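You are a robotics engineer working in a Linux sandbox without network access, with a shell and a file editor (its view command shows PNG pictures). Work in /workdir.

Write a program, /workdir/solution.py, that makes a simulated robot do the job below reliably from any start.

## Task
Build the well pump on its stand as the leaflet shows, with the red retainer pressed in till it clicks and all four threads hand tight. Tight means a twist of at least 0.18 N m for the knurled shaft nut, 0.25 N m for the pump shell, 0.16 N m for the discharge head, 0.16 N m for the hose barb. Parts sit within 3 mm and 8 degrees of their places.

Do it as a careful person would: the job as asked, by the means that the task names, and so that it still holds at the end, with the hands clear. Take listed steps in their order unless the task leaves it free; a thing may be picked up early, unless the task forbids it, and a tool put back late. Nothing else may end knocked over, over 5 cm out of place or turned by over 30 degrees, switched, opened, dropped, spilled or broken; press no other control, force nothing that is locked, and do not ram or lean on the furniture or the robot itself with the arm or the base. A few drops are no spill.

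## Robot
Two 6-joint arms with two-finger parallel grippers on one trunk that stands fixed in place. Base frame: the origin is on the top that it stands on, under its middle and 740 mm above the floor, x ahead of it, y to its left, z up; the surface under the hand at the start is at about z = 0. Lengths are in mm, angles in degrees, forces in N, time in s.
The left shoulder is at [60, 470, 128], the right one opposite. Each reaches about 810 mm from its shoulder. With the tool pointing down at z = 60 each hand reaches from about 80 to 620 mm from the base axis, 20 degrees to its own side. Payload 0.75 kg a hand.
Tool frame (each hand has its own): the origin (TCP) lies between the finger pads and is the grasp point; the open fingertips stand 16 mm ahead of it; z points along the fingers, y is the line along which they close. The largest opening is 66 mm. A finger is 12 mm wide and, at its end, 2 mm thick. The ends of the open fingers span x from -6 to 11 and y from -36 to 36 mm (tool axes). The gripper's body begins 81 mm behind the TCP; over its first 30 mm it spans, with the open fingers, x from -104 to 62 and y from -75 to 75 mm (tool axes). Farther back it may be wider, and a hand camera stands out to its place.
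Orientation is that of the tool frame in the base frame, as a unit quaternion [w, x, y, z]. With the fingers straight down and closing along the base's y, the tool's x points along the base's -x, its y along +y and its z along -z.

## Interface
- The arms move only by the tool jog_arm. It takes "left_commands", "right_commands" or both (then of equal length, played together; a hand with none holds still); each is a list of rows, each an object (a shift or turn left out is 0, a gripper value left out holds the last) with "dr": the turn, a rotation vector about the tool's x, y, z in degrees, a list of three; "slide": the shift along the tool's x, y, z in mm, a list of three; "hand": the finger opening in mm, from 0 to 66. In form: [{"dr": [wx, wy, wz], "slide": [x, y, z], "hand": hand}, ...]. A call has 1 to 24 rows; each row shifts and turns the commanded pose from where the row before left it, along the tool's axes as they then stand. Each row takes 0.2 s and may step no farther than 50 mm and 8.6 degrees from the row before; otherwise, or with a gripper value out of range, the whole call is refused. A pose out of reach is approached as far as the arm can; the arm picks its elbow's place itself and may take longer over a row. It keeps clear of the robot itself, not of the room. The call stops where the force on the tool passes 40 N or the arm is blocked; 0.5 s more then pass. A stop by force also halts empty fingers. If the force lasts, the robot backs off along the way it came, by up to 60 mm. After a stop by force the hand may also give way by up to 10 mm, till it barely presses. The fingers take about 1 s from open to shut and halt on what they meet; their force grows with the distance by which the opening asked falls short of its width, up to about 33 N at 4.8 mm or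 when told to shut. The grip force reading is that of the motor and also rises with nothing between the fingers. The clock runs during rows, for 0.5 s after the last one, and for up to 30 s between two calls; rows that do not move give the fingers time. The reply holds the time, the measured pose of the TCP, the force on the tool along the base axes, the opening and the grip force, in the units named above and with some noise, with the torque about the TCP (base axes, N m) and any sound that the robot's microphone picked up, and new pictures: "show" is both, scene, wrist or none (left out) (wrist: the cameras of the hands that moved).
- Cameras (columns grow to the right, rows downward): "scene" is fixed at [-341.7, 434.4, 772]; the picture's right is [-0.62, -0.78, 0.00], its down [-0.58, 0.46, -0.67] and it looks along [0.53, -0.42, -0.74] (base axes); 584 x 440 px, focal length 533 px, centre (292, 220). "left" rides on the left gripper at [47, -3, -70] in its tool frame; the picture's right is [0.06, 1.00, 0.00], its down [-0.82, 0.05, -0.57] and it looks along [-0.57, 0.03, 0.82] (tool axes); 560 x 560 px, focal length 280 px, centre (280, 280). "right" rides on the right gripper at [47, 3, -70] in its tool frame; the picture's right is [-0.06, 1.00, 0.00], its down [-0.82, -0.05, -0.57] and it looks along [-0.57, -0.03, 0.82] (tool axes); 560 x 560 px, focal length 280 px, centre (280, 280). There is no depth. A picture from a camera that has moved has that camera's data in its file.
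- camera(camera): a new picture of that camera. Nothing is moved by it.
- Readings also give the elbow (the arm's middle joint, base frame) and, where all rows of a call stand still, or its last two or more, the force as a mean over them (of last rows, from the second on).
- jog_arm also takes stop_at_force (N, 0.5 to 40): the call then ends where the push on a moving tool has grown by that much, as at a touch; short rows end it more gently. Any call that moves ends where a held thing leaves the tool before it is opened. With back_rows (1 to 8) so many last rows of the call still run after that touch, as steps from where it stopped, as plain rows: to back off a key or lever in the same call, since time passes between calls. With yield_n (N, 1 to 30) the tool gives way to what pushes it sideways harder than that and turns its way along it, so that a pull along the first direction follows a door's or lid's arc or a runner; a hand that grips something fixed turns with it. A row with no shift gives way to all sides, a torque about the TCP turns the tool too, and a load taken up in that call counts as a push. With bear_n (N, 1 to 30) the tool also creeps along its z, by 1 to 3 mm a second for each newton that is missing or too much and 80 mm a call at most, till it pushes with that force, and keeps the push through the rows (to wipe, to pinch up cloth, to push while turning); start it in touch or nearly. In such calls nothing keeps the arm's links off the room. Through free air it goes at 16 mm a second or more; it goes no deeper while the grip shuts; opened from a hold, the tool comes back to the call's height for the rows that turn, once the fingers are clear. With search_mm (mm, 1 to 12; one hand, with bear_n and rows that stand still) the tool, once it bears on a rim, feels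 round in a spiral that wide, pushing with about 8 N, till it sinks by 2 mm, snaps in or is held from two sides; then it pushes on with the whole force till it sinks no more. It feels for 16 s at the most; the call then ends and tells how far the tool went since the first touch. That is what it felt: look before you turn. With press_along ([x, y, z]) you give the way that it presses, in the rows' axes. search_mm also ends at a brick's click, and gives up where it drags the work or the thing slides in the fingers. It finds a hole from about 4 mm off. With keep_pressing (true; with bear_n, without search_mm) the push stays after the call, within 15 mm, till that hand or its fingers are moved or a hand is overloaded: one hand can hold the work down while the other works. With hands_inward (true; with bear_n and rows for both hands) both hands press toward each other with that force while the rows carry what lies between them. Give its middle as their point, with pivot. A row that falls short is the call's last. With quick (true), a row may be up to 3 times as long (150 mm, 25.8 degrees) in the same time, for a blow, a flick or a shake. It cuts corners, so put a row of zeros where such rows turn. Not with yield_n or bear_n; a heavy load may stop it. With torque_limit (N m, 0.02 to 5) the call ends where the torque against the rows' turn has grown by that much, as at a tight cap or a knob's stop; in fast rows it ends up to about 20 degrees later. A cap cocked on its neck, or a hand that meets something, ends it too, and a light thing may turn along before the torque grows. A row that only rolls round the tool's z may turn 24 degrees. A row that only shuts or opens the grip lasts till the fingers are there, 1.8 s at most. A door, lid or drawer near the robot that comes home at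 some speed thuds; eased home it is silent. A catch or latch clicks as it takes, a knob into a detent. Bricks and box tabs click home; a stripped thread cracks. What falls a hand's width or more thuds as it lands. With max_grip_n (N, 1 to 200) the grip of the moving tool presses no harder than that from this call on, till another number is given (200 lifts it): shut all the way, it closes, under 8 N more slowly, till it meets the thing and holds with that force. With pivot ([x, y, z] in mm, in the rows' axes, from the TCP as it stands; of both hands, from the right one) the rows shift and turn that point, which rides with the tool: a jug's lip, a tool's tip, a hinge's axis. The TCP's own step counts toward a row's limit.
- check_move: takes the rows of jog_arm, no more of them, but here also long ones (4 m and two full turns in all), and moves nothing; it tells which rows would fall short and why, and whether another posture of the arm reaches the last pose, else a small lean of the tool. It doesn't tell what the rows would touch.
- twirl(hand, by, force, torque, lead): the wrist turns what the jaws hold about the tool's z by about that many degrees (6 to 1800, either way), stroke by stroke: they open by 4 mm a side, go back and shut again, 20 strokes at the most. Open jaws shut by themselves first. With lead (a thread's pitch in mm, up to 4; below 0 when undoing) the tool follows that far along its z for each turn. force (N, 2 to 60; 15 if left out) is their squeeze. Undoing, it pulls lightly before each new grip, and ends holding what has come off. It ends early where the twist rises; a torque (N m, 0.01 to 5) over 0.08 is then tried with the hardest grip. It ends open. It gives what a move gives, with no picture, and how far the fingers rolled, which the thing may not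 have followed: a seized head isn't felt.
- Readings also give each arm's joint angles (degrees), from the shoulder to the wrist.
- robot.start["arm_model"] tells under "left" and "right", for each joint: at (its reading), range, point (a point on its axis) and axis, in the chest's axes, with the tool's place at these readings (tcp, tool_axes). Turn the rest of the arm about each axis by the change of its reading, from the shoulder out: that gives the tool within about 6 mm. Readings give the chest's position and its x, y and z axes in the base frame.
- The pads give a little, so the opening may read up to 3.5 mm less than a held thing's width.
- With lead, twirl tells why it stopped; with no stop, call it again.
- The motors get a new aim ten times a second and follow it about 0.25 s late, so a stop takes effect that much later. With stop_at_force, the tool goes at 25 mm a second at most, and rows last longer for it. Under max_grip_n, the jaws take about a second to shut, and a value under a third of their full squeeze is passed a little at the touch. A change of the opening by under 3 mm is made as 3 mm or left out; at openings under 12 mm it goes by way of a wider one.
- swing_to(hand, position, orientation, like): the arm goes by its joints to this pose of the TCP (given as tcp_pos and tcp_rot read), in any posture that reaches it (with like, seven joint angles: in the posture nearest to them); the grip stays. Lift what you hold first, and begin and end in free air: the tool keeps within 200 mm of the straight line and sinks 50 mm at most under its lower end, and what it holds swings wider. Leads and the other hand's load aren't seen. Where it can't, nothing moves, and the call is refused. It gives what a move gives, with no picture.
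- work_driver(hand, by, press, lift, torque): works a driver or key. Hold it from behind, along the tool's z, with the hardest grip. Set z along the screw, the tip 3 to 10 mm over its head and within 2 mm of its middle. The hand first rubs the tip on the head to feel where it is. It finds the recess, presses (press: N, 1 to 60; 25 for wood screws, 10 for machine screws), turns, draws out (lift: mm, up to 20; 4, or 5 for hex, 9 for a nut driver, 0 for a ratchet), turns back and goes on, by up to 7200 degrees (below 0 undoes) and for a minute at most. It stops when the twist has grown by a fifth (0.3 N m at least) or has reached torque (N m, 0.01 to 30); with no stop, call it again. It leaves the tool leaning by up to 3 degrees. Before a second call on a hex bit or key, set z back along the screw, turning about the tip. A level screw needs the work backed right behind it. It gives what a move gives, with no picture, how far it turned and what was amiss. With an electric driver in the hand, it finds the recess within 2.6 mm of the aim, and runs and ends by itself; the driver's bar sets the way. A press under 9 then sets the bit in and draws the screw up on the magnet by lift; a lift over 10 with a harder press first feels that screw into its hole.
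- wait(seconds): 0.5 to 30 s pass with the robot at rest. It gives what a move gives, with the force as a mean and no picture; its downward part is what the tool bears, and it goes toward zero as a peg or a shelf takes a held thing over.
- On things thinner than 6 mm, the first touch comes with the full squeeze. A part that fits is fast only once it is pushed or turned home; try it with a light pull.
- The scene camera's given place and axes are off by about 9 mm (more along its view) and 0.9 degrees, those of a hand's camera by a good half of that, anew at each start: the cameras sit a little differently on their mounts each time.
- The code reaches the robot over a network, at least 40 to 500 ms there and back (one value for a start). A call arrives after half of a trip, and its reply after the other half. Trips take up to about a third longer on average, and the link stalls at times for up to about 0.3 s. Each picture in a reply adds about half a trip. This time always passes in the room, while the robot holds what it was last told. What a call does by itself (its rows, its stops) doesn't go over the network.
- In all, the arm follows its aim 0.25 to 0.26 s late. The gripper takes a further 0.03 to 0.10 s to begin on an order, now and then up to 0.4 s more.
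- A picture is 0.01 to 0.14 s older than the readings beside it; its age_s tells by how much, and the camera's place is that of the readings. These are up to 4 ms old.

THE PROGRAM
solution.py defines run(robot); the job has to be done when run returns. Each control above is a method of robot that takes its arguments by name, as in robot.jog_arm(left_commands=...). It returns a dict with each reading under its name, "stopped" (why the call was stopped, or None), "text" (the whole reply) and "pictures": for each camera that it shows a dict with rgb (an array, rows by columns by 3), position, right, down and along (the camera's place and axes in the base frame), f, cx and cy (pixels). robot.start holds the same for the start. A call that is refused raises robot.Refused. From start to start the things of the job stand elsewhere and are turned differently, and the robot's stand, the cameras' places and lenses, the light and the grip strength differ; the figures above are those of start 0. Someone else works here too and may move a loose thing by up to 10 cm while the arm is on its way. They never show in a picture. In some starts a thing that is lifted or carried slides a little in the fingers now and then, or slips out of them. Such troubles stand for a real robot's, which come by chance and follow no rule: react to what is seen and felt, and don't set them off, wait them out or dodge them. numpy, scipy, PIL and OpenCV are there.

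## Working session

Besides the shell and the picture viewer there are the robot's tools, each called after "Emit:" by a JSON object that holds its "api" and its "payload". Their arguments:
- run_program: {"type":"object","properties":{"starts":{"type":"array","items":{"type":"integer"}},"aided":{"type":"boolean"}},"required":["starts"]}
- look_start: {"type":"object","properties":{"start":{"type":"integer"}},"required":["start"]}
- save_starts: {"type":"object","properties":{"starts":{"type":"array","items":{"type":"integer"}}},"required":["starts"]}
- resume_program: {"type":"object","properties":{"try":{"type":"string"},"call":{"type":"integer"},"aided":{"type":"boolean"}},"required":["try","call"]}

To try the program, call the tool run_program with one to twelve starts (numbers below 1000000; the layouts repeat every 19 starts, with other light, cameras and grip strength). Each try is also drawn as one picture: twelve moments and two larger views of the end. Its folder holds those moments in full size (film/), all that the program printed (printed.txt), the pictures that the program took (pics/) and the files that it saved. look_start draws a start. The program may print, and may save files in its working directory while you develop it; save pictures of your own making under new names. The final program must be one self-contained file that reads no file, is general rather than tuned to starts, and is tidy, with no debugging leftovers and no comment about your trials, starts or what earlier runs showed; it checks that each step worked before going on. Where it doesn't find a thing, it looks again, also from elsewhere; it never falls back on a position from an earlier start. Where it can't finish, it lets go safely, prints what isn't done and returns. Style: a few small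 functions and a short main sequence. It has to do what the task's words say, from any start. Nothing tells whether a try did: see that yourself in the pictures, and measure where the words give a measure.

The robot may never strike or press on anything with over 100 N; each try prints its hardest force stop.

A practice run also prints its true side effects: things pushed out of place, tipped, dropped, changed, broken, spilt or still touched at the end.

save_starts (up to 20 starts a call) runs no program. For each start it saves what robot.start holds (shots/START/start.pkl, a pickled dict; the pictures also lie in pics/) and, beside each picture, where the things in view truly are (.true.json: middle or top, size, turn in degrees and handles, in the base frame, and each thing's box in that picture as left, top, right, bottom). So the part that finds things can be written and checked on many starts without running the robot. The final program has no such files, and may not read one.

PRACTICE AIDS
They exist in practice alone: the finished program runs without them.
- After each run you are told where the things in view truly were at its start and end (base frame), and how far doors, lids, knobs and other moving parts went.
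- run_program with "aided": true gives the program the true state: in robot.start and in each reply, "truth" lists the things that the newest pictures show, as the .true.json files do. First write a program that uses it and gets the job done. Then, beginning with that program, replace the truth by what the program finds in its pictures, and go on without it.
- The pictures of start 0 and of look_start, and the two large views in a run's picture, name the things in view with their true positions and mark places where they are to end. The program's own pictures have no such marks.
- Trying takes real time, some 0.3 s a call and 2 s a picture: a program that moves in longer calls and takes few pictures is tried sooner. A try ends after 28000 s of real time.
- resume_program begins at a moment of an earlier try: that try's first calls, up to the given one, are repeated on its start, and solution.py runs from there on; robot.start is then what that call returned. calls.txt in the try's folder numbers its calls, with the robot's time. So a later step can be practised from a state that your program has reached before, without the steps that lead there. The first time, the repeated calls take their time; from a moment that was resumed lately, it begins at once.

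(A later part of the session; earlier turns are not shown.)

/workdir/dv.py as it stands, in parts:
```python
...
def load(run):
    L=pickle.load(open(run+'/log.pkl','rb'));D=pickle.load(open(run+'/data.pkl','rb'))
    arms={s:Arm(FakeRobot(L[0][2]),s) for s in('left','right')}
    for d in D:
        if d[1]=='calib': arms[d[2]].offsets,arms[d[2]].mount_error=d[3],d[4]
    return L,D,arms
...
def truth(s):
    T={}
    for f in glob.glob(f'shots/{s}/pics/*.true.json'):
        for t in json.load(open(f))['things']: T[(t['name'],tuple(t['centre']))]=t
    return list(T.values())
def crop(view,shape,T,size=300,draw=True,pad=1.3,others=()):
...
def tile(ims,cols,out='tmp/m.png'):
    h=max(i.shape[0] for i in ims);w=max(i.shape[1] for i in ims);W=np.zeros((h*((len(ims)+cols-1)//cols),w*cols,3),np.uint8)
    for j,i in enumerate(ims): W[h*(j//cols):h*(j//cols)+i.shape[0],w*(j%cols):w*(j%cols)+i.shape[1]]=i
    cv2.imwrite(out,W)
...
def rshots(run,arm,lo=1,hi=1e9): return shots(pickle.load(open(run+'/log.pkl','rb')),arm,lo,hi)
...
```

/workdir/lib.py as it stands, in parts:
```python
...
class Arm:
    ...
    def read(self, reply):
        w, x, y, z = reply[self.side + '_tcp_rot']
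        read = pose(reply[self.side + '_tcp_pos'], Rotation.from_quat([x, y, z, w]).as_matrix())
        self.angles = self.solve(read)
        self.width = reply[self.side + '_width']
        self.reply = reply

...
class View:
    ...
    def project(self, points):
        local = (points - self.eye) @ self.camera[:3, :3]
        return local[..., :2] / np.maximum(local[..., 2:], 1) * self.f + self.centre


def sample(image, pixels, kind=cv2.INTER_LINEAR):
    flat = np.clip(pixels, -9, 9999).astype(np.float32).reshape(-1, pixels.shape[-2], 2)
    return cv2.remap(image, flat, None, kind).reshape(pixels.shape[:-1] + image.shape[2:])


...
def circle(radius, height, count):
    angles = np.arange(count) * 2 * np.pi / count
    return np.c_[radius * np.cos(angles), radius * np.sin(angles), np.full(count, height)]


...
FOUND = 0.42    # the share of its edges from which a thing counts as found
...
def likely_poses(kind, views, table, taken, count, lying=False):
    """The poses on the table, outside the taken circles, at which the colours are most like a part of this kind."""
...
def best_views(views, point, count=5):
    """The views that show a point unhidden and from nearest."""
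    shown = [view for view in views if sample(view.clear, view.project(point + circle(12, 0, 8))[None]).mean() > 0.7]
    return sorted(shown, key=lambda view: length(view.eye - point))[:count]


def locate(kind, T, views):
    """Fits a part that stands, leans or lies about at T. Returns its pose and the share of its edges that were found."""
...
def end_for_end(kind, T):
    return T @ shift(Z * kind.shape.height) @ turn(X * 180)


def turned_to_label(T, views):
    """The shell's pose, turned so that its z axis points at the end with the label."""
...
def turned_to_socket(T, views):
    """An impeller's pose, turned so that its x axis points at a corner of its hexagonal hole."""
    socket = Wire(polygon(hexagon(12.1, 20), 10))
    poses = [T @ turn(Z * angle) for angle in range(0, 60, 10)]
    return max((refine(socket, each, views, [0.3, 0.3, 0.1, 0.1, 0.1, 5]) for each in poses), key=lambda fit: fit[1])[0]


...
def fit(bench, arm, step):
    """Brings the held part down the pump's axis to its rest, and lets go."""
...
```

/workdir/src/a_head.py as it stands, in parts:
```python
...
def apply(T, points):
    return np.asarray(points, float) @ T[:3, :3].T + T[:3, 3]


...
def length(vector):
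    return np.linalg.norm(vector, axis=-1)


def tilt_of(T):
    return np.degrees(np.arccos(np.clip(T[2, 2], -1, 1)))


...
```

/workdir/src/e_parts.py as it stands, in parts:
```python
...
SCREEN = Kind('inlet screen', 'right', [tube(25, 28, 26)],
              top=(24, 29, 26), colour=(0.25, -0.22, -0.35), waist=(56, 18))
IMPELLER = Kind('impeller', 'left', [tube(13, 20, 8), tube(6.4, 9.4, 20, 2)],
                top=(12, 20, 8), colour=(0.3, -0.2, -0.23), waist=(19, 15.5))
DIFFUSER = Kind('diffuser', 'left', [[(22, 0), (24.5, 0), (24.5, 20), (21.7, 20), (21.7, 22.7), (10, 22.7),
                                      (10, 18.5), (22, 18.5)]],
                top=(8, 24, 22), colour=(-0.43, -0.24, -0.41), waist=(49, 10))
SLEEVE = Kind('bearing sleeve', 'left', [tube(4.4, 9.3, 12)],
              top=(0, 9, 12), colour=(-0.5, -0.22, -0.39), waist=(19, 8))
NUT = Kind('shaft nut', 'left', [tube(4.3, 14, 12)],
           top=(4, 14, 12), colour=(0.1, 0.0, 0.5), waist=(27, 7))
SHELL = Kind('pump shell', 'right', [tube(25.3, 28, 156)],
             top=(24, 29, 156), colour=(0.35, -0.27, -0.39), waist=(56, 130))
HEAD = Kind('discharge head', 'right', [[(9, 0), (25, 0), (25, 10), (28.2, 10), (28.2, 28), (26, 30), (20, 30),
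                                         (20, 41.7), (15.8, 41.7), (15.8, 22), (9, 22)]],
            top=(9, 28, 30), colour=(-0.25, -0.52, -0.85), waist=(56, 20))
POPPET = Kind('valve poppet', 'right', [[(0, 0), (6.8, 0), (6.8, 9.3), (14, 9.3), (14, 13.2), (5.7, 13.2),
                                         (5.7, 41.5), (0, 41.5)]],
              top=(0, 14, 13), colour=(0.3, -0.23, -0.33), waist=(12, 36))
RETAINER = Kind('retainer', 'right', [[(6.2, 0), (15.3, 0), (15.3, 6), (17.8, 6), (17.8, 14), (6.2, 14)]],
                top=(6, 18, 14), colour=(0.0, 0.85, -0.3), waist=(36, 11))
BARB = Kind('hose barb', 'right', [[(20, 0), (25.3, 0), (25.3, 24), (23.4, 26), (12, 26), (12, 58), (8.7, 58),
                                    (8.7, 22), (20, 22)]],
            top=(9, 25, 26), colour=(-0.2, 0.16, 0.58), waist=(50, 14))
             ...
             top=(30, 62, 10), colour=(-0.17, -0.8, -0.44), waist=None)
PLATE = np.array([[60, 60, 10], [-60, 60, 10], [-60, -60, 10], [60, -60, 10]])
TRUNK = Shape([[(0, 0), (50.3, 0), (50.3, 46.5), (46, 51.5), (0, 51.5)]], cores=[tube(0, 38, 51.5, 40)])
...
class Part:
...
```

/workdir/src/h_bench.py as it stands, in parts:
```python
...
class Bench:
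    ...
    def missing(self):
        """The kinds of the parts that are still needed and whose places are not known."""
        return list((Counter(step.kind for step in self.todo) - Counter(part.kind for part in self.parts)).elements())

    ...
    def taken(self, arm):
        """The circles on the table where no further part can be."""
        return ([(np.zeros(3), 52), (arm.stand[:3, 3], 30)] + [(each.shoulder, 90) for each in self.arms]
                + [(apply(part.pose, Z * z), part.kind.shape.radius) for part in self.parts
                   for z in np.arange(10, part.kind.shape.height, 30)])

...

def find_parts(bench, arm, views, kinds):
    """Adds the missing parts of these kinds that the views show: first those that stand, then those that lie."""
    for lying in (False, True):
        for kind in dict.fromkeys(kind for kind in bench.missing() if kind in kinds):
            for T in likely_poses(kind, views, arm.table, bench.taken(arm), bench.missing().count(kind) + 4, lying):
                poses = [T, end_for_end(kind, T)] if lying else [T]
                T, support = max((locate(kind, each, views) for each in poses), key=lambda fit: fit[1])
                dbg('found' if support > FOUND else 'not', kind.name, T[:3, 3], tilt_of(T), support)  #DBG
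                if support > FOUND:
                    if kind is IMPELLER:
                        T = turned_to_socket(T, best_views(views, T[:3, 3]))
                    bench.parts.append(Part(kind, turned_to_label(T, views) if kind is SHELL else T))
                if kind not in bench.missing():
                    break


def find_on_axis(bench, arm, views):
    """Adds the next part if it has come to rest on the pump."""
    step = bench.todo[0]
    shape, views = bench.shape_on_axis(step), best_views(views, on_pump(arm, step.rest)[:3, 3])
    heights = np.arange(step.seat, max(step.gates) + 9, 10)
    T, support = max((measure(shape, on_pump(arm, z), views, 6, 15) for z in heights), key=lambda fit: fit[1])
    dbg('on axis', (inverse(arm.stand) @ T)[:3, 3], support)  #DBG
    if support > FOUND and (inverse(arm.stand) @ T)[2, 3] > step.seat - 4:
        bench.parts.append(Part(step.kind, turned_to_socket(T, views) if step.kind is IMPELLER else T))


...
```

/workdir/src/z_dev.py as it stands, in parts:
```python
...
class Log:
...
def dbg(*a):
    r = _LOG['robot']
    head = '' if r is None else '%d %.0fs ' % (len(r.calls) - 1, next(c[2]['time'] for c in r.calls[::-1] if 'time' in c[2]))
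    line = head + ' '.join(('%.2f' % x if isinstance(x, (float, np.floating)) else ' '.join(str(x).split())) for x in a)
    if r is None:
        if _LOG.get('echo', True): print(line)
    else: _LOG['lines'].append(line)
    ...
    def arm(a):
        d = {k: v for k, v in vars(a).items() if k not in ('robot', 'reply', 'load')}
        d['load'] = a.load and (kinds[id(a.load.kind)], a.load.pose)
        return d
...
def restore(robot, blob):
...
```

```bash
cd /workdir && cat src/i_hand.py src/j_build.py src/z_dev.py
```

```text
# ---------------------------------------------------------------- taking and setting down

HOVER = 45.0    # how far over a part the hand looks at it
LIGHT, FIRM = 7.0, 31.0    # the push for what slides on, and for what is a tight fit


def opening_for(kind):
    return min(kind.waist[0] + 15, FULL_OPEN)


def grip_at(height, yaw, pitch):
    """The tool's pose in the frame of the part that it holds."""
    return tool(Z * height, yaw, pitch) @ shift(-PADS)


def hover(T):
    """The tool's pose from which its open fingers come down round a part."""
    up = Z - T[:3, 1] * T[2, 1]
    return shift(HOVER * up / length(up)) @ T


def over(arm, place, height):
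    """The tool's pose when what it holds is that high over a place."""
    return shift(arm.stand[:3, 2] * height) @ place @ inverse(arm.load.pose)


def height_over(arm, place):
    return (arm.pose @ arm.load.pose - place)[:3, 3] @ arm.stand[:3, 2]


def holds(arm):
    return arm.load is not None and -6 < arm.width - arm.load.kind.waist[0] < 3


def grips_on(bench, part, height, pitches):
    """The ways to take a part at this height of it: the cost, the arm, the yaw and the pitch."""
    rest_of_it = apply(part.pose, part.kind.shape.hull[part.kind.shape.hull[:, 2] > height + 25])
    for arm in bench.arms:
        points = np.vstack([bench.obstacles(arm, part), rest_of_it])
        for pitch in pitches:
            for yaw in range(0, 360, 10):
                T = part.pose @ grip_at(height, yaw, pitch)
                if abs(T[2, 1]) < 0.42 and T[2, 2] < -0.4:
                    cost = awkwardness(arm, [T, hover(T)], opening_for(part.kind), points) + 15 * abs(T[2, 1])
                    if cost < np.inf:
                        yield cost + 3 * (arm.side != part.kind.side), arm, yaw, pitch


def look_at(arm, part, views):
    """Measures a loose part anew, with one more picture."""
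    views.append(arm.look())
    T, support = measure(part.kind.shape, part.pose, views, 8, 8)
    dbg('look', part.kind.name, gap(part.pose, T), support)  #DBG
    if support < FOUND:
        raise Trouble('the %s is not where it was' % part.kind.name)
    part.pose = T


def pick(bench, arm, part, grip):
    """Grips a part, and lifts it unless it sits on the pump."""
    kind, views = part.kind, []
    dbg('pick', arm.side, kind.name, part.pose[:3, 3], tilt_of(part.pose), 'pitch', 180 - tilt_of(grip))  #DBG
    bench.travel(arm, hover(part.pose @ grip), hand=opening_for(kind), look=True)
    look_at(arm, part, views)
    arm.go(hover(part.pose @ grip), part.pose @ grip, step=12, look=True)
    look_at(arm, part, views)
    arm.trim(part.pose @ grip, PADS, (1.8, 1.8, 1.8))
    if kind is IMPELLER:
        T = turned_to_socket(part.pose, views)
        dbg('socket', wrap(turn_of(inverse(T) @ part.pose)[2], 60))  #DBG
        part.pose = T @ turn(Z * 60 * round(turn_of(inverse(T) @ part.pose)[2] / 60))
    arm.grip(0)
    dbg('gripped', arm.width, gap(arm.pose, part.pose @ grip))  #DBG
    arm.load = Part(kind, inverse(arm.pose) @ part.pose)
    arm.load.pose[1, 3] -= apply(arm.load.pose, apply(grip, PADS))[1]
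    bench.parts.remove(part)
    if not holds(arm):
        raise Trouble('the fingers missed the %s' % kind.name)
    if not on_axis(arm, part.pose):
        arm.go(hover(arm.pose), step=15)


def look_at_load(arm):
    """Measures the part in the fingers anew. Returns the view with that part left out."""
    view, load = arm.look(), arm.load
    if not holds(arm):
        raise Trouble('the %s has slipped out of the fingers' % load.kind.name)
    T, support = measure(load.kind.shape, view.tool @ load.pose, [view], 9, 20)
    dbg('load', gap(load.pose, inverse(view.tool) @ T), support, arm.width)  #DBG
    if support < 0.7 * FOUND:
        raise Trouble('the %s has slid in the fingers' % load.kind.name)
    load.pose = inverse(view.tool) @ T
    view.cover(apply(T, load.kind.shape.hull))
    return view


def press(arm, place, lowest, tight=-np.inf):
    """Brings the held part down over a place, as far as the lowest height or till it stays. Returns its height.

    The push grows with what the part lags behind, up to a light one, or to a firm one below the height tight.
    """
    force, height = 0.0, height_over(arm, place)
    while height > lowest + 1:
        most, give = FIRM if height < tight else LIGHT, arm.give(arm.angles)[1]
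        aim = max(height - 9, lowest)
        force = np.clip(force, 0, max(most + 2 - (height - aim) / give, 0))
        went_on = arm.feel(over(arm, place, aim), force)
        before, height = height, height_over(arm, place)
        force += (height - aim) / give
        dbg('press', (inverse(place) @ arm.pose @ arm.load.pose)[:3, 3], gap(over(arm, place, height), arm.pose)[3:], force, arm.reply.get(arm.side + '_mean force'))  #DBG
        if not went_on or (before - height < 1 and force > most):
            break
    return height


def withdraw(arm, opening):
    """Opens the fingers and draws them back, as far as the arm can."""
    arm.settle()
    arm.load = None
    arm.grip(opening)
    ways = [arm.pose @ shift(-Z * back) for back in (35, 25, 15, 5)]
    arm.go(next((T for T in ways if slack(arm, arm.solve(T)) > -4), ways[-1]), step=10, look=True)


def release(bench, arm, shape, *places):
    """Lets go, and measures where the part has come to rest: where it was held or at one of the places."""
    kind, places = arm.load.kind, (arm.pose @ arm.load.pose,) + places
    withdraw(arm, opening_for(kind))
    views = [arm.look()]
    T, support = max((measure(shape, place, views, 8, 15) for place in places), key=lambda fit: fit[1])
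    dbg('released', kind.name, gap(places[-1], T), support)  #DBG
    if support < FOUND:
        raise Trouble('the %s has not stayed where it was put' % kind.name)
    bench.parts.append(Part(kind, T))


def resting_place(bench, arm, load):
    """Where a held part can be set down with room round it: upright if the grip allows it, else lying."""
    shape, points = load.kind.shape, bench.obstacles(arm)
    square = turn(Z * (90 - yaw_of(load.pose[1, :3])))    # turns the fingers' closing line to y
    for lean in (0, 90, -90):
        attitude = turn(Y * lean) @ square
        hull = apply(attitude, shape.hull)
        attitude = shift(-np.r_[hull[:, :2].mean(0), hull[:, 2].min()]) @ attitude
        low = points[points[:, 2] < 120, :2]
        reach = (max(shape.radius, shape.height / 2) if lean else shape.radius) + 32
        for spot in [spot for spot in arm.spots if length(low - spot[:2]).min() > reach][:25]:
            places = [shift(spot) @ turn(Z * yaw) @ attitude for yaw in range(0, 360, 15)]
            costs = [awkwardness(arm, [shift(Z * z) @ place @ inverse(load.pose) for z in (0, HOVER)],
                                 opening_for(load.kind), points) for place in places]
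            if min(costs) < 6:
                return places[np.argmin(costs)]
    return None


def set_down(bench, arm):
    """Sets the held part down on a free spot of the table."""
    place = resting_place(bench, arm, arm.load)
    if place is None:
        raise Trouble('there is no place to set the %s down' % arm.load.kind.name)
    dbg('set down', place[:3, 3], tilt_of(place))  #DBG
    bench.travel(arm, over(arm, place, HOVER), look=True)
    look_at_load(arm)
    arm.go(over(arm, place, 25), step=8)
    press(arm, place, -8)
    release(bench, arm, arm.load.kind.shape)


def rearrange(bench, parts):
    """Takes one of the parts in whatever grip is possible, and sets it down where it is easier to take."""
    height = min(parts[0].kind.waist[1], 85)
    pitches = [*range(-60, 61, 10), -140, -130, 130, 140]
    options = [(cost + abs(pitch) / 20, part, arm, yaw, pitch) for part in parts
               for cost, arm, yaw, pitch in grips_on(bench, part, height, pitches)]

    @cache
    def can_be_set_down(arm, pitch):
        return resting_place(bench, arm, Part(parts[0].kind, inverse(grip_at(height, 0, pitch)))) is not None

    for _, part, arm, yaw, pitch in sorted(options, key=lambda option: option[0]):
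        if can_be_set_down(arm, pitch):
            pick(bench, arm, part, grip_at(height, yaw, pitch))
            look_at_load(arm)
            return set_down(bench, arm)
    raise Trouble('the %s cannot be gripped' % parts[0].kind.name)


# ---------------------------------------------------------------- building

# Where a part that did not go on is tried next: shifts along x and y, and a turn.
TRIALS = [(0, 0, 0), (0, 0, 0), (1.2, 0, 5), (-1.2, 0, -5), (0, 1.2, 10), (0, -1.2, -10),
          (1.6, 1.6, 16), (-1.6, -1.6, -16), (1.6, -1.6, 24), (-1.6, 1.6, -24)]


def fitting(bench, arm, step, held, angles):
    """The best way to bring a held part down the pump: the cost, its turn about the axis, the height to let go at."""
    points, best = bench.obstacles(arm, *bench.on_pump()), (np.inf, 0, step.rest)
    for angle in angles:
        top = on_pump(arm, bench.pump.height + 12, angle) @ inverse(held)
        above, roll = awkwardness(arm, [top], opening_for(step.kind), points), abs(arm.solve(top)[3]) / 15
        for drop in range(0, step.drop + 1, 5):
            if above + roll + drop / 2 < best[0]:
                poses = [on_pump(arm, step.rest + drop + z, angle) @ inverse(held) for z in (-2, 25)]
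                cost = max(above, awkwardness(arm, poses, opening_for(step.kind), points)) + roll + drop / 2
                best = min(best, (cost, angle, step.rest + drop))
    return best


def fetch(bench, step):
    """Takes a part for the step in a grip with which it can be fitted. Returns the arm that holds it."""
    height = step.kind.waist[1]

    @cache
    def afterwards(arm, yaw, pitch):
        return fitting(bench, arm, step, inverse(grip_at(height, yaw, pitch)), range(0, 360, step.symmetry))[0] + pitch / 20

    for _ in range(4):
        parts = bench.on_pump() or [part for part in bench.parts if part.kind is step.kind]
        if not parts:
            raise Trouble('no %s is to be seen' % step.kind.name)
        options = [(cost + afterwards(arm, yaw % step.symmetry, pitch), part, arm, yaw, pitch)
                   for part in parts if tilt_of(part.pose) < 45
                   for cost, arm, yaw, pitch in grips_on(bench, part, height, (0, 10, 20, 30, 38, 45, 52))]
        cost, part, arm, yaw, pitch = min(options, key=lambda option: option[0], default=[np.inf] * 5)
        dbg('fetch', cost)  #DBG
        if cost < 30 or (cost < np.inf and bench.on_pump()):
            pick(bench, arm, part, grip_at(height, yaw, pitch))
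            return arm
        rearrange(bench, parts)
    raise Trouble('the %s cannot be gripped as it has to be' % step.kind.name)


def look_at_work(bench, arm):
    """Measures the held part and the pump in one picture; only the shell leaves too little of the pump to see."""
    view = look_at_load(arm)
    if arm.load.kind is not SHELL:
        look_at_stand(bench, arm, [view])


def backs_off(arm, axis):
    """Lifts the held part a little, too weakly to lift the pump with it. Tells whether it came free."""
    height = height_over(arm, axis)
    arm.settle()
    arm.feel(over(arm, axis, height + 11))
    free = height_over(arm, axis) > height + 6
    if not free:
        arm.settle()
    return free


def pass_gate(bench, arm, step, angle, gate, goal):
    """Brings the held part past a gate and down to the goal. Where it catches, it is lifted and tried anew."""
    for x, y, twist in TRIALS:
        axis = shift([x, y, 0]) @ on_pump(arm, 0, angle + twist * (step.kind is IMPELLER))
        if height_over(arm, axis) > gate + 3:
            arm.go(over(arm, axis, gate + 5), step=5)
            arm.trim(over(arm, axis, gate + 5), arm.load.pose[:3, 3], (0.8, 0.8, 3))
        gate = press(arm, axis, goal - 6 * (goal == step.rest), step.tight)
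        if gate < goal + 1.5:
            return
        dbg('CAUGHT', gate, goal)  #DBG
        if not backs_off(arm, axis):
            break
        look_at_work(bench, arm)
    raise Trouble('the %s does not go on' % step.kind.name)


def fit(bench, arm, step):
    """Brings the held part down the pump's axis to its rest, and lets go."""
    angles = range(0, 360, step.symmetry)
    if on_axis(arm, arm.pose @ arm.load.pose):
        now = turn_of(inverse(arm.stand) @ arm.pose @ arm.load.pose)[2]
        angle, end = now - wrap(now, step.symmetry), step.rest
        if height_over(arm, arm.stand) > step.tight - 4:
            backs_off(arm, on_pump(arm, 0, angle))
    else:
        angle = None
        for _ in range(3):
            before, (cost, angle, end) = angle, fitting(bench, arm, step, arm.load.pose, angles)
            dbg('fitting', cost, angle, end, arm.solve(over(arm, on_pump(arm, 0, angle), end)))  #DBG
            if cost == np.inf:
                raise Trouble('the %s sits badly in the fingers' % step.kind.name)
            if before is not None and abs(wrap(angle - before)) <= 10:
                break
            bench.travel(arm, over(arm, on_pump(arm, 0, angle), bench.pump.height + 12), look=True)
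            look_at_work(bench, arm)
    height, arm.heard = height_over(arm, arm.stand), ''
    gates = [gate for gate in step.gates if gate < height] or [height - 10 * (height > step.tight)]
    for gate, goal in zip(gates, [gate + 10 for gate in gates[1:]] + [end]):
        pass_gate(bench, arm, step, angle, gate, goal)
    release(bench, arm, bench.shape_on_axis(step), on_pump(arm, step.rest, angle))


def sits(bench, step, lowest, highest):
    """Whether the step's part stands straight on the pump, between these heights."""
    poses = [inverse(bench.busy.stand) @ part.pose for part in bench.on_pump()]
    return any(length(T[:2, 3]) < 3 and lowest - 3 < T[2, 3] < highest + 2 and tilt_of(T) < 6 for T in poses)


def tighten(arm, step):
    """Turns the gripped part on in small steps till its twist is well over the one asked for."""
    _, pitch, twist = step.thread
    arm.roll(10)
    friction, twists = np.clip(arm.twist, 0.05, 0.12), [0] * 5
    arm.grip(0)
    arm.settle(5)   # pressed down, the stand does not turn along
    for _ in range(30):
        arm.roll(3.0 if pitch < 2 else 1.5)
        twists.append(arm.twist - friction)
        dbg('twist', arm.angles[5], arm.twist, arm.width)  #DBG
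        if min(twists[-2:]) > twist + 0.1 or min(twists[-6:]) > twist + 0.03:
            return
    raise Trouble('the %s does not get tight' % step.kind.name)


def screw(bench, step):
    """Turns the part that rests on its thread down to its seat, stroke by stroke, and tightens it."""
    (part,), (_, pitch, _) = bench.on_pump(), step.thread
    shape, opening = bench.shape_on_axis(step), opening_for(step.kind)
    height = (inverse(bench.busy.stand) @ part.pose)[2, 3]
    arm = min(bench.arms, key=lambda arm: length(arm.stand[:3, 3] - arm.shoulder) + 20 * (arm is not bench.busy))
    part.pose = on_pump(arm, height)

    def upright(height, roll):
        """The tool's pose round the part when that is at this height, with the last joint at roll."""
        middle = apply(inverse(arm.stand), part.pose[:3, 3]) * (1, 1, 0)
        T = arm.stand @ tool(middle + Z * (height + step.kind.waist[1] + PADS[2]), 0)
        return T @ turn(Z * (roll - arm.solve(T)[5]))

    def look():
        part.pose, support = measure(shape, part.pose, [arm.look()], 8, 8)
        dbg('on thread', (inverse(arm.stand) @ part.pose)[:3, 3], tilt_of(part.pose), support)  #DBG

    def ready(height, roll):
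        arm.roll(roll - arm.angles[5])
        arm.trim(upright(height, roll), PADS * Z, (1.3, 1.3, 2.5))

    bench.travel(arm, upright(height + 12, 0), hand=opening, look=True)
    look()
    arm.go(upright(height, 0), step=4)
    for stroke in range(int((height - step.seat) / pitch / 0.85) + 4):
        ready(max(height - stroke * pitch * 0.85, step.seat), -160)
        arm.grip(0, force=15)
        snug = not arm.roll(320, pitch * 0.85, torque_limit=0.12)
        dbg('stroke', apply(inverse(arm.stand) @ arm.pose, PADS * Z), arm.angles[5], arm.width, arm.twist)  #DBG
        if snug:
            arm.settle()
        arm.grip(opening)
        if snug:
            break
    ready(step.seat, -40)
    part.pose = shift(Z * (step.seat - height)) @ part.pose
    look()
    if not sits(bench, step, step.seat, step.seat):
        raise Trouble('the %s has not run down its thread' % step.kind.name)
    tighten(arm, step)
    withdraw(arm, opening)


def free_hand(bench):
    """Leaves the hand empty and clear of things: a held part is set down, unless it sits fast on the pump."""
    arm = bench.busy
    if not holds(arm):
        return withdraw(arm, min(max(arm.width, 25) + 15, FULL_OPEN))
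    T = arm.pose @ arm.load.pose
    if on_axis(arm, T) and height_over(arm, arm.stand) < bench.pump.height + 5:
        axis = on_pump(arm, 0, turn_of(inverse(arm.stand) @ T)[2])
        if not backs_off(arm, axis):
            return release(bench, arm, bench.shape_on_axis(bench.todo[0]))
        arm.go(over(arm, axis, bench.pump.height + 12), step=8)
    set_down(bench, arm)


def recover(bench, step):
    """After a mishap: frees the hand and looks for the parts again, on the other side too if need be."""
    free_hand(bench)
    for arm in sorted(bench.arms, key=lambda arm: arm is not bench.busy):
        look_around(bench, arm)
        if step.kind not in bench.missing():
            break


def install(bench, step):
    """Does one step of the leaflet and checks it; after a mishap it is begun anew."""
    for attempt in range(7):
        try:
            if attempt:
                recover(bench, step)
            if not sits(bench, step, step.seat, step.rest) or (step.kind is RETAINER and 'click' not in bench.busy.heard):
                fit(bench, fetch(bench, step), step)
            if not sits(bench, step, step.seat, step.rest) or (step.kind is RETAINER and 'click' not in bench.busy.heard):
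                raise Trouble('the %s is not home' % step.kind.name)
            if step.thread:
                screw(bench, step)
            bench.finish(step, *bench.on_pump())
            return look_at_stand(bench, bench.busy, [bench.busy.look()])
        except Trouble as trouble:
            dbg('TROUBLE', trouble)  #DBG
            print('Trying again:', trouble)
            if step in bench.done:
                return
    raise Trouble('the %s could not be fitted' % step.kind.name)


def run(robot):
    bench = Bench(robot)
    try:
        survey(bench)
        for step in LEAFLET:
            checkpoint(bench)  #DBG
            install(bench, step)
        bench.park()
        print('The pump is built.')
    except (Trouble, robot.Refused) as trouble:
        dbg('GAVE UP', trouble)  #DBG
        print('Stopped, as %s. Not done: %s.' % (trouble, ', '.join(step.kind.name for step in bench.todo)))
        for tidy_up in (lambda: free_hand(bench), bench.park):
            with suppress(Trouble, robot.Refused, AttributeError):
                tidy_up()

import pickle, traceback, time
np.set_printoptions(precision=2, suppress=True, linewidth=220)
class Log:
    def __init__(s, robot):
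        s._r = robot; s.start = robot.start; s.Refused = robot.Refused; s.calls = [('start', {}, robot.start)]
    def __getattr__(s, n):
        f = getattr(s._r, n)
        def g(**k):
            r = f(**k); s.calls.append((n, k, r)); return r
        return g
_LOG = {'robot': None, 'lines': [], 'data': []}
def dbg(*a):
    r = _LOG['robot']
    head = '' if r is None else '%d %.0fs ' % (len(r.calls) - 1, next(c[2]['time'] for c in r.calls[::-1] if 'time' in c[2]))
    line = head + ' '.join(('%.2f' % x if isinstance(x, (float, np.floating)) else ' '.join(str(x).split())) for x in a)
    if r is None:
        if _LOG.get('echo', True): print(line)
    else: _LOG['lines'].append(line)
def keep(*a):
    r = _LOG['robot']
    if r is not None: _LOG['data'].append((len(r.calls) - 1,) + a)
def logged(main):
    def run(robot):
        robot = _LOG['robot'] = Log(robot); _LOG['lines'].clear(); _LOG['data'].clear(); keep('offset', OFFSET)
        try: main(robot)
        except Exception:
            dbg(traceback.format_exc()); print(traceback.format_exc()[-200:])
        finally:
            open('dbg.txt', 'w').write('\n'.join(_LOG['lines']) + '\n')
            pickle.dump(robot.calls, open('log.pkl', 'wb')); pickle.dump(_LOG['data'], open('data.pkl', 'wb'))
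    return run
def checkpoint(bench, name=None):
    name = name or 's%d' % len(bench.done)
    kinds = {id(v): k for k, v in globals().items() if isinstance(v, Kind)}
    def arm(a):
        d = {k: v for k, v in vars(a).items() if k not in ('robot', 'reply', 'load')}
        d['load'] = a.load and (kinds[id(a.load.kind)], a.load.pose)
        return d
    state = dict(arms=[arm(a) for a in bench.arms], parts=[(kinds[id(p.kind)], p.pose) for p in bench.parts],
                 done=len(bench.done), busy=bench.arms.index(bench.busy), fixed=bench.fixed)
    keep('state', name, pickle.dumps(state)); dbg('=====', name, bench.todo[0].kind.name if bench.todo else '')
def restore(robot, blob):
    state, g = pickle.loads(blob), globals()
    if 'built' in state:
        state = dict(arms=[state['right'], state['left']], parts=state['parts'], done=len(state['built']), fixed=state['rest']['fixed'],
                     busy=int(len(state['built']) in range(2, 12)))
        for d in state['arms']: d.update(push=np.zeros(6), heard='', spots=np.array([[x, y * d['sign'], 0.] for x in (130, 190) for y in (260, 200)]))
    bench = object.__new__(Bench); bench.fixed = state['fixed']; bench.arms = []
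    for d in state['arms']:
        a = object.__new__(Arm); vars(a).update(d); a.robot = robot; a.reply = {}
        a.load = a.load and Part(g[a.load[0]], a.load[1]); bench.arms.append(a)
    bench.parts = [Part(g[k], T) for k, T in state['parts']]; bench.busy = bench.arms[state['busy']]
    bench.done = LEAFLET[:state['done']]; bench.pump = pump_shape(bench.done)
    return bench
RESUME = None
OFFSET = 0
LAST = 99
_full_run = run
def run(robot):
    if not RESUME and LAST == 99: return _full_run(robot)
    bench = restore(robot, RESUME[1]) if RESUME else Bench(robot)
    if not RESUME: survey(bench)
    for step in bench.todo:
        checkpoint(bench)
        if len(bench.done) >= LAST: return
        install(bench, step)
    checkpoint(bench); bench.park()
```

```bash
cd /workdir && cat build.py dv.py t1.py; cat e6.py | head -60; ls runs | tail -30
```

```text
"""build.py final | build.py [-x extra.py] [-r RUNDIR checkpoint] [-l LAST]"""
import sys,glob,re,pickle,zlib,base64,os
def source(extra=None,final=False):
    s=''.join(open(f).read() for f in sorted(glob.glob('/workdir/src/[a-y]_*.py')))
    if final: return ''.join(l for l in s.splitlines(True) if not l.rstrip().endswith('#DBG'))
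    s+=open('/workdir/src/z_dev.py').read()
    if extra: s+='\n'+open(extra).read()
    return s
if __name__=='__main__':
    A=sys.argv[1:];opt=lambda k,n=1:A[A.index(k)+1:A.index(k)+1+n] if k in A else [None]*n
    s=source(final=True) if 'final' in A else source(opt('-x')[0])+'\nrun = logged(run)\n'
    if '-l' in A: s+='LAST = %s\n'%opt('-l')[0]
    if '-r' in A:
        run,name=opt('-r',2);D=pickle.load(open(run+'/data.pkl','rb'))
        d=[d for d in D if d[1]=='state' and d[2]==name][-1];off=d[0]+sum(x[2] for x in D if x[1]=='offset')+int(opt('-o')[0] or 0)
        s+='import zlib,base64\nOFFSET=%d\nRESUME=(%r,zlib.decompress(base64.b64decode(%r)))\n'%(off,d[2],base64.b64encode(zlib.compress(d[3])))
        print('resume at call',off)
    compile(s,'solution.py','exec');open('/workdir/solution.py','w').write(s);open('/workdir/lib.py','w').write(source())
"""offline helpers"""
import pickle,sys,json,glob,re
import lib
from lib import *
class FakeRobot:
    def __init__(s,start): s.start=start
def load(run):
    L=pickle.load(open(run+'/log.pkl','rb'));D=pickle.load(open(run+'/data.pkl','rb'))
    arms={s:Arm(FakeRobot(L[0][2]),s) for s in('left','right')}
    for d in D:
        if d[1]=='calib': arms[d[2]].offsets,arms[d[2]].mount_error=d[3],d[4]
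    return L,D,arms
class Lazy:
    def __init__(s,*a): s.a=a
    def __call__(s): return View(*s.a)
def shots(L,arm,lo=1,hi=1e9):
    out={};arm.angles=np.zeros(6)
    for i,(n,k,r) in enumerate(L):
        if arm.side+'_tcp_pos' in r: arm.read(r)
        if lo<=i<=hi and arm.side in r.get('pictures',{}): out[i]=Lazy(arm,arm.angles.copy(),arm.width,r['pictures'][arm.side])
    return out
def truth(s):
    T={}
    for f in glob.glob(f'shots/{s}/pics/*.true.json'):
        for t in json.load(open(f))['things']: T[(t['name'],tuple(t['centre']))]=t
    return list(T.values())
def crop(view,shape,T,size=300,draw=True,pad=1.3,others=()):
    c=apply(T,[0,0,shape.height/2]);u=view.project(c);R=np.hypot(shape.radius,shape.height/2)*pad*view.f/max(((c-view.eye)@view.camera[:3,2]),30)
    s=size/2/R;M=np.array([[-s,0,size/2+s*u[0]],[0,-s,size/2+s*u[1]]])
    im=cv2.warpAffine(view.rgb,M,(size,size),flags=cv2.INTER_CUBIC)[...,::-1].copy()
    if draw:
        for sh,TT,col in ((shape,T,(0,255,0)),)+tuple(others):
          for v,p,n in sightings(sh,TT,[view]):
            for q in v.project(p+TT[:3,3])@M[:,:2].T+M[:,2]: cv2.circle(im,tuple((q*16).round().astype(int)),10,col,-1,cv2.LINE_AA,4)
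    return im
def label(im,t): cv2.putText(im,t,(3,14),0,.45,(0,0,0),3);cv2.putText(im,t,(3,14),0,.45,(255,255,255),1);return im
def tile(ims,cols,out='tmp/m.png'):
    h=max(i.shape[0] for i in ims);w=max(i.shape[1] for i in ims);W=np.zeros((h*((len(ims)+cols-1)//cols),w*cols,3),np.uint8)
    for j,i in enumerate(ims): W[h*(j//cols):h*(j//cols)+i.shape[0],w*(j%cols):w*(j%cols)+i.shape[1]]=i
    cv2.imwrite(out,W)
def plane(v,o,a,b,ra,rb,s,grid=10):
    A,B=np.meshgrid(np.arange(ra[0],ra[1],1/s),np.arange(rb[1],rb[0],-1/s))
    uv=v.project(np.array(o)+A[...,None]*a+B[...,None]*b).astype(np.float32)
    im=cv2.remap(v.rgb,uv[...,0],uv[...,1],cv2.INTER_CUBIC)[...,::-1].copy()
    if grid:
        for g in range(-500,500,grid):
            if ra[0]<g<ra[1]: x=int(round((g-ra[0])*s));im[::4,x]=(0,255,0);cv2.putText(im,str(g),(x-8,10),0,.35,(0,255,255))
            if rb[0]<g<rb[1]: y=int(round((rb[1]-g)*s));im[y,::4]=(0,255,0);cv2.putText(im,str(g),(0,y+3),0,.35,(0,255,255))
    return im
def sideview(v,T,r,z0,z1,s,grid=5):
    d=v.eye-T[:3,3];a=np.cross(T[:3,2],d);a/=length(a);return plane(v,T[:3,3],a,T[:3,2],(-r,r),(z0,z1),s,grid)
def state(run,name):
    d=[d for d in pickle.load(open(run+'/data.pkl','rb')) if d[1]=='state' and d[2]==name][-1]
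    return restore(None,d[3])
def rshots(run,arm,lo=1,hi=1e9): return shots(pickle.load(open(run+'/log.pkl','rb')),arm,lo,hi)
def plot(panels,w=1100,h=130,out='tmp/m.png'):
    ims=[]
    for curves in panels:
        im=np.full((h,w,3),255,np.uint8);lo=min(np.min(c) for c in curves);hi=max(np.max(c) for c in curves)+1e-6
        y=lambda v:(h-8-(np.asarray(v)-lo)/(hi-lo)*(h-16))
        if lo<0<hi: cv2.line(im,(0,int(y(0))),(w,int(y(0))),(200,200,200))
        for c,col in zip(curves,((255,0,0),(0,0,255),(0,150,0),(0,0,0))):
            P=np.c_[np.linspace(45,w-5,len(c)),y(c)].astype(np.int32);cv2.polylines(im,[P],False,col,1,cv2.LINE_AA)
            for p in P: cv2.circle(im,tuple(p),2,col,-1)
        cv2.putText(im,'%.2f'%hi,(0,12),0,.4,0);cv2.putText(im,'%.2f'%lo,(0,h-4),0,.4,0);im[-1]=0;ims.append(im)
    cv2.imwrite(out,np.vstack(ims))
from dv import *
import time
for s in map(int,sys.argv[1:]):
    L,D,A=load(f'runs/006_start{s}');b=Bench(FakeRobot(L[0][2]));lib._LOG['echo']=True;t=time.time();print('---',s)
    for arm in b.arms:
        S=iter([x.a[1:] for x in shots(L,A[arm.side]).values()]);arm.follow=lambda *a,**k:0;arm.shot=lambda S=S:next(S)
    lib.look_around=lambda *a:print('LOOK AROUND')
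    survey(b);print('missing',[k.name for k in b.missing()],time.time()-t)
    for arm in b.arms: del arm.follow,arm.shot
    lib._LOG['robot']=type('R',(),{'calls':[(0,0,{'time':0})]});checkpoint(b);lib._LOG['robot']=None
    pickle.dump(lib._LOG['data'][-1][3],open(f'tmp/bench{s}.pkl','wb'))
NAMES = {'shaft nut': 'knurled shaft nut', 'retainer': 'valve retainer'}
def truth(robot, name):
    r = robot.camera(camera='scene'); name = NAMES.get(name, name)
    return [(t['centre'][:2], t['yaw'], t.get('tilt'), t['foot_top_z']) for t in r.get('truth', []) if t['name'] in (name, 'pump stand')]
def grip_on(kind, yaw, pitch):
    return tool(Z * kind.waist[1], yaw, pitch) @ shift(-PADS * (0 if kind in (HEAD, BARB, NUT) else 1, 1, 1))
def teller(arm, kind):
    def tell(t):
        P = inverse(arm.stand) @ arm.pose @ arm.load.pose
        dbg(t, P[:3, 3], P[:2, 2] * 57.3, arm.angles[5], arm.width, arm.reply.get(arm.side + '_mean force'), arm.reply[arm.side + '_ft_torque'][2], arm.reply['stopped'] or '', arm.reply.get('sound') or '', truth(arm.robot, kind.name)); return P[2, 3]
    return tell
def threaded(bench, arm, kind, entry, lead):
    global PITCHES
    PITCHES = (0,); kind.slide = 0; kind.symmetry = 10
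    pick(bench, arm, *choose(bench, arm, kind, entry - 5))
    angle = min(range(0, 360, 5), key=lambda a: abs(arm.solve(on_pump(arm, entry, a, arm.load.pose))[5]))
    at = lambda z: on_pump(arm, z, angle, arm.load.pose)
    tell = teller(arm, kind)
    bench.travel(arm, at(bench.top + 12), rest=2, look=True)
    look_at_stand(bench, arm, look_at_load(arm)); P = arm.load.pose[:3, 3]; dbg('posture', arm.posture, P)
    arm.go(at(entry + 4), step=3); arm.trim(at(entry + 4), P, (0.8, 0.8, 4), 5); z = tell('over')
    checkpoint(bench, kind.name + ' over')
    arm.go(shift(Z * (entry - 9 - z)) @ arm.pose, step=2.5, touching=True, rest=3); tell('low')
    for k in range(4):
        arm.roll(40, 0.5, torque_limit=0.15); tell('roll')
    arm.look()
    checkpoint(bench, kind.name + ' on')
    for k in range(6):
        arm.grip(opening_for(kind)); arm.roll(-160 - arm.angles[5])
        G = tool(apply(arm.stand, Z * (entry - 6 - lead * k + kind.waist[1] + 11)), 0); G = min((G @ turn(Z * a) for a in range(360)), key=lambda T: length(gap(T, arm.pose)))
        arm.trim(G, (0, 0, 11), (1.2, 1.2, 3)); arm.grip(0, max_grip_n=15)
        ok = arm.roll(320, lead * 320 / 360, torque_limit=0.12); tell('stroke')
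        if not ok: break
    checkpoint(bench, kind.name + ' snug')
    arm.grip(0, max_grip_n=200)
    for k in range(12):
        arm.roll(1.5); tell('step')
        if arm.reply[arm.side + '_ft_torque'][2] > 0.3: break
    arm.grip(opening_for(kind)); arm.load = None
    arm.go(arm.pose @ shift(-40 * Z), step=10, rest=2, look=True); dbg(truth(arm.robot, kind.name))

def dropped(bench, arm, kind, entry, seat, forces):
    global PITCHES
    PITCHES = (0, 10, 20); kind.slide = 0; kind.symmetry = 10
    pick(bench, arm, *choose(bench, arm, kind, seat))
    cost, angle, height = fitting(bench, arm, kind, arm.load.pose, seat, range(0, 360, 10))
    at = lambda z: on_pump(arm, z, angle, arm.load.pose)
    tell = teller(arm, kind)
    bench.travel(arm, at(bench.top + 12), rest=2, look=True)
    look_at_stand(bench, arm, look_at_load(arm)); P = arm.load.pose[:3, 3]; dbg('posture', arm.posture, P)
    arm.go(at(entry + 4), step=3); arm.trim(at(entry + 4), P, (0.8, 0.8, 4), 5); z = tell('over'); arm.look()
    checkpoint(bench, kind.name + ' over')
    arm.go(shift(Z * (seat - 4 - z)) @ arm.pose, step=2.5, touching=True, rest=3); tell('low'); arm.look()
    checkpoint(bench, kind.name + ' low')
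    for force in forces:
        arm.bear(force, 2); tell('bear %d' % force)
    arm.look()
    arm.grip(opening_for(kind)); arm.load = None
    arm.go(arm.pose @ shift(-40 * Z), step=10, rest=2, look=True); dbg(truth(arm.robot, kind.name))
    bench.add(kind, seat); look_at_stand(bench, arm, arm.look())
007_start0
007_start6
008_start0
009_start0
009_start2
010_start0
011_start0
012_start0
013_start0
014_start0
015_start0
016_start0
017_start0
018_start0
018_start2
018_start3
019_start0
020_start0
021_start0
022_start0
023_start0
024_start0
025_start0
026_start0
027_start0
028_start0
029_start0
030_start0
031_start0
032_start0
```

```bash
cd /workdir && python - <<'E'
import re
p='src/h_bench.py';s=open(p).read()
old=s[s.index("def find_parts("):s.index("def find_on_axis(")]
new='''def find_parts(bench, arm, views, kinds):
    """Adds the missing parts of these kinds that the views show, standing or else lying."""
    for kind in (kind for kind in PLAINEST_FIRST if kind in kinds):
        for lying in (False, True):
            count = bench.missing().count(kind)
            for T in likely_poses(kind, views, arm.table, bench.taken(arm), count + 4, lying) if count else ():
                poses = [T, end_for_end(kind, T)] if lying else [T]
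                T, support = max((locate(kind, each, views) for each in poses), key=lambda fit: fit[1])
                dbg('found' if support > FOUND else 'not', kind.name, T[:3, 3], tilt_of(T), support)  #DBG
                if support > FOUND:
                    if kind is IMPELLER:
                        T = turned_to_socket(T, best_views(views, T[:3, 3]))
                    bench.parts.append(Part(kind, turned_to_label(T, views) if kind is SHELL else T))
                if kind not in bench.missing():
                    break


'''
s=s.replace(old,new);open(p,'w').write(s)
p='src/e_parts.py';s=open(p).read()
s=s.replace("PLATE = np.array","PLAINEST_FIRST = [HEAD, RETAINER, BARB, POPPET, SHELL, SCREEN, DIFFUSER, IMPELLER, NUT, SLEEVE]\nPLATE = np.array")
open(p,'w').write(s)
E
python build.py && export OMP_NUM_THREADS=1 && (python t1.py 1 6 11 12 > tmp/a.txt & python t1.py 18 14 0 4 > tmp/b.txt; wait) ; grep -v -E "impeller|diffuser|fingers|trunk|sleeve|nut" tmp/a.txt tmp/b.txt -h
```

```text
--- 1
calib right [ 0. -0.06 -0.16 1.24 -0.52 -3.34 -0.46 -2.68 -4.75 -0.22 -0.04 -0.16] 2344 925 0.22
stand [156.38 -12.38 0.49] 64.47 0.53
found discharge head [ 134.01 -262.78 8.72] 0.00 0.51
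found retainer [ -8.09 -234.65 5.82] 18.30 0.64
found hose barb [ 225.61 -174.5 9.43] 0.00 0.57
found valve poppet [ 135.82 -172.92 8.04] 0.00 0.65
not pump shell [ 7.83 -85.1 12.48] 0.00 0.21
not pump shell [ 425.94 -255.82 26.38] 29.30 0.23
not pump shell [ 146.09 -358.87 23.33] 24.55 0.26
not pump shell [ 292.63 -241.21 11.1 ] 10.11 0.20
not pump shell [266.9 -58.18 -1.41] 0.00 0.15
found pump shell [ 279.53 -343.09 28.87] 89.55 0.73
label 0.00 106.12
found inlet screen [ 46.02 -171.12 8.98] 0.00 0.74
calib left [ 0. 0.04 -0.13 1.29 2.29 1.69 -1.82 0.81 -7.32 0.04 0.52 0.11] 1849 776 0.22
stand [156.27 -10.81 3.21] 64.92 0.55
missing [] 14.069112300872803
--- 6
calib right [-0. 0.07 0.14 -2.41 0.13 -0.78 2.86 4.58 -1.55 0.36 -0.05 0.01] 2292 914 0.34
stand [200.1 -17.43 2.48] -173.17 0.49
found discharge head [ 134.79 -273.65 11.2 ] 0.00 0.52
found retainer [ 38.4 -307.8 13.21] 0.00 0.62
found hose barb [ 225.2 -184.02 9.9 ] 0.00 0.60
found valve poppet [ 134.98 -184. 10.29] 0.00 0.68
not pump shell [ 10.63 -91.61 15.05] 0.00 0.20
found pump shell [ 192.82 -411.14 29.11] 85.81 0.59
label 0.00 45.00
found inlet screen [ 3.75 -159.2 10.75] 12.47 0.62
calib left [-0. -0.12 -0.27 0.8 2.19 2.25 -4.04 -0.05 10.05 -0.16 -0.32 0.14] 2147 954 0.26
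stand [201.92 -11.41 1.52] -172.10 0.57
missing [] 13.572187662124634
--- 11
calib right [ 0. 0.1 -0.24 3.96 1.58 0.05 -5.61 -6.67 4. 0.05 0.01 -0.07] 2157 887 0.37
stand [196.65 -13.52 -2.32] 146.38 0.51
found discharge head [ 124.34 -321.21 4.94] 14.29 0.56
found retainer [ 25. -316.7 8.26] 22.13 0.69
found hose barb [ 220.76 -189.89 7.65] 0.00 0.55
found valve poppet [ 132.77 -178.05 6.77] 0.00 0.65
not pump shell [ 160.86 -285.54 11.68] 0.00 0.12
not pump shell [ 214.66 -240.63 14.4 ] 10.95 0.14
found pump shell [ 258.7 -223.08 35.46] 89.39 0.66
label 0.00 0.00
found inlet screen [ -18.53 -167.42 5.31] 9.80 0.66
calib left [-0. 0.16 0.1 -2.06 0.91 2.74 2.93 -3.23 4.1 -0.09 -0.16 0.09] 3554 1646 0.30
stand [197.26 -13.86 -0.07] 147.70 0.45
missing [] 12.848969459533691
--- 12
calib right [ 0. 0.16 -0.01 -1.59 1.79 0.43 0.23 -2.55 -1.12 -0.12 -0.09 0.06] 3310 1666 0.19
stand [183.42 -23.5 1.94] 6.22 0.51
found discharge head [ 131.93 -271.37 8.98] 0.00 0.50
found retainer [ 9.1 -317.77 7.17] 24.69 0.67
found hose barb [ 135.05 -174.18 9.83] 0.00 0.56
found valve poppet [ 133.89 -345.33 0.22] 0.00 0.59
not pump shell [ 127.63 -270.69 10.97] 25.32 0.15
not pump shell [ 128.23 -273.57 20.36] 28.53 0.19
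found pump shell [ 202.41 -363.24 36.89] 89.97 0.68
label 0.00 32.00
found inlet screen [ 29.85 -199.96 10.58] 0.00 0.63
calib left [-0. 0.02 -0.1 0.97 -2.39 0.7 1.42 4.84 -0.5 -0.09 0.61 0.09] 3602 1666 0.21
stand [183.76 -25.37 0.9 ] 5.82 0.52
missing [] 13.590222597122192
--- 18
calib right [ 0. 0.05 -0.24 1.62 -0.07 -0.34 -1.78 -4.76 -5.01 0.28 -0.43 -0.09] 2612 1125 0.27
stand [138.05 -24.41 -0.32] -24.89 0.52
found discharge head [ 85.49 -268.36 8.84] 0.00 0.55
found retainer [ -36.99 -282.2 9.91] 0.00 0.61
found hose barb [ 175.25 -178.46 9.53] 0.00 0.54
found valve poppet [ 85.54 -178.61 7.89] 0.00 0.63
not pump shell [ 312.55 -266.27 23.28] 30.05 0.31
not pump shell [ 82.24 -268.67 25.36] 33.01 0.18
not pump shell [ 204.43 -228.45 16.02] 26.69 0.16
found pump shell [ 119.49 -339.33 37.73] 90.83 0.73
label 0.00 65.00
found inlet screen [ -4.65 -178.52 8.92] 0.91 0.75
calib left [-0. 0.07 0.13 1.29 1.83 -2.15 -9.21 2.52 7.71 0.26 -0.33 -0.16] 1811 842 0.25
stand [139.09 -25.67 1.21] -23.96 0.54
missing [] 13.779876470565796
--- 14
calib right [ 0. 0.18 0.18 1.72 2.06 -3.9 1.87 0.18 -2.07 -0.4 -0.09 -0.26] 2606 1083 0.30
stand [141.87 -12.19 -0.45] 170.55 0.52
found discharge head [ 80.1 -268.18 7.54] 0.00 0.56
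found retainer [ -1.68 -287.21 9.06] 0.00 0.52
not hose barb [ 164.6 -344.79 0.21] 0.00 0.38
not hose barb [ 167.68 -351.78 16.21] 70.32 0.19
found valve poppet [ 102.14 -209.56 5.9 ] 0.00 0.64
found pump shell [ 170.63 -269.91 7.39] 0.00 0.49
label 104.00 0.00
found inlet screen [ 1.98 -155.55 8.08] 1.34 0.69
calib left [ 0. -0.19 -0.13 -1.91 2.76 -1.79 9.5 1.6 -15.63 0.07 0.37 -0.06] 2658 1069 0.36
stand [142. -14.69 0.76] 172.58 0.47
LOOK AROUND
missing ['hose barb'] 13.962886571884155
--- 0
calib right [-0. 0.24 0.08 -0.11 1.21 2.59 0.83 -5. -2.3 0.36 -0.18 0.1 ] 1785 808 0.27
stand [194.5 -39.55 -1.44] -172.56 0.55
found discharge head [ 126.89 -272.32 8.86] 0.00 0.55
found retainer [ 8.7 -321.37 9.01] 22.86 0.72
found hose barb [ 216.81 -182.61 8.4 ] 0.00 0.57
found valve poppet [ 126.83 -182.66 7.21] 0.00 0.69
found pump shell [ 218.03 -272.22 7.12] 0.00 0.54
label 211.03 0.00
found inlet screen [ 59.08 -182.82 9.45] 0.00 0.78
calib left [-0. 0.08 -0.07 1.42 0.08 1.63 7.12 1.18 -9.27 0.01 -0.39 0.09] 1972 787 0.25
stand [195.62 -35.24 1.45] -172.09 0.54
missing [] 10.635675430297852
--- 4
calib right [ 0. -0.23 -0.2 1.14 -1.39 4.42 -4.73 -1.09 8.12 0.02 0.13 0.34] 3089 1382 0.19
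stand [211.16 -32.13 0.51] -69.89 0.54
found discharge head [ 139.02 -266.71 9.37] 1.45 0.54
found retainer [ 5.47 -292.55 10.17] 0.00 0.49
found hose barb [ 194.17 -178.98 9.76] 0.00 0.53
found valve poppet [ 164.57 -330.24 1.31] 0.00 0.60
found pump shell [ 228.01 -265.55 9.16] 0.00 0.58
label 204.00 0.00
found inlet screen [ 4.66 -171.69 9.01] 0.00 0.71
calib left [ 0. -0.13 0.21 -0.5 0.2 -0.89 -6.93 -5.33 11.92 0.1 0.31 -0.16] 2433 997 0.24
stand [211.41 -37.77 0.49] -70.53 0.57
missing [] 11.707752704620361
```

```bash
cd /workdir && export OMP_NUM_THREADS=1 && cat > t5.py <<'E'
from dv import *
ims=[]
for s in (11,12,6):
    b=restore(None,pickle.load(open(f'tmp/bench{s}.pkl','rb')));arm=b.arms[0]
    V=[x() for x in rshots(f'runs/006_start{s}',arm).values()][:10]
    p=[p for p in b.parts if p.kind is SHELL][0]
    for v in best_views(V,apply(p.pose,Z*78),4): ims.append(crop(v,SHELL.shape,p.pose,260,False))
    for T in (p.pose,end_for_end(SHELL,p.pose)):
        row=[]
        for z in range(4,156,8):
            pts=apply(T,circle(28,z,48));out=pts-apply(T,Z*z);vals=[]
            for v in V:
                ok=(sample(v.clear,v.project(pts)[None])[0]>0.9)&(((v.eye-pts)*out).sum(-1)>0.2*28*length(v.eye-pts))
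                vals+=list(sample(v.colour,v.project(pts)[None])[0][ok,1])
            row.append(np.percentile(vals,2)-np.median(vals) if vals else 0)
        print(s,np.array(row))
        break
    print([t for t in truth(s) if 'shell' in t['name']])
tile(ims,4)
E
python t5.py
```

```text
11 [-0.22 -0.21 -0.22 -0.23 -0.22 -0.22 -0.23 -0.24 -0.23 -0.24 -0.24 -0.23 -0.55 -0.27 -0.28 -0.26 -0.25 -0.24 -0.18]
[{'name': 'pump shell', 'centre': [225.0, -293.0, 36.0], 'size': [56.0, 56.0, 156.0], 'yaw': 152.0, 'tilt': 90, 'foot_top_z': [8.0, 64.0]}]
12 [-0.16 -0.15 -0.15 -0.14 -0.14 -0.13 -0.13 -0.13 -0.13 -0.14 -0.15 -0.15 -0.67 -0.68 -0.69 -0.69 -0.69 -0.66 -0.13]
[{'name': 'pump shell', 'centre': [206.0, -283.0, 36.0], 'size': [56.0, 56.0, 156.0], 'yaw': 140.0, 'tilt': 90, 'foot_top_z': [8.0, 64.0]}]
6 [-0.2  -0.19 -0.2  -0.22 -0.23 -0.23 -0.24 -0.22 -0.19 -0.14 -0.08 -0.06 -0.71 -0.76 -0.78 -0.77 -0.78 -0.79 -0.05]
[{'name': 'pump shell', 'centre': [201.0, -329.0, 34.0], 'size': [56.0, 56.0, 156.0], 'yaw': -166.0, 'tilt': 95, 'foot_top_z': [-7.0, 75.0]}]
```

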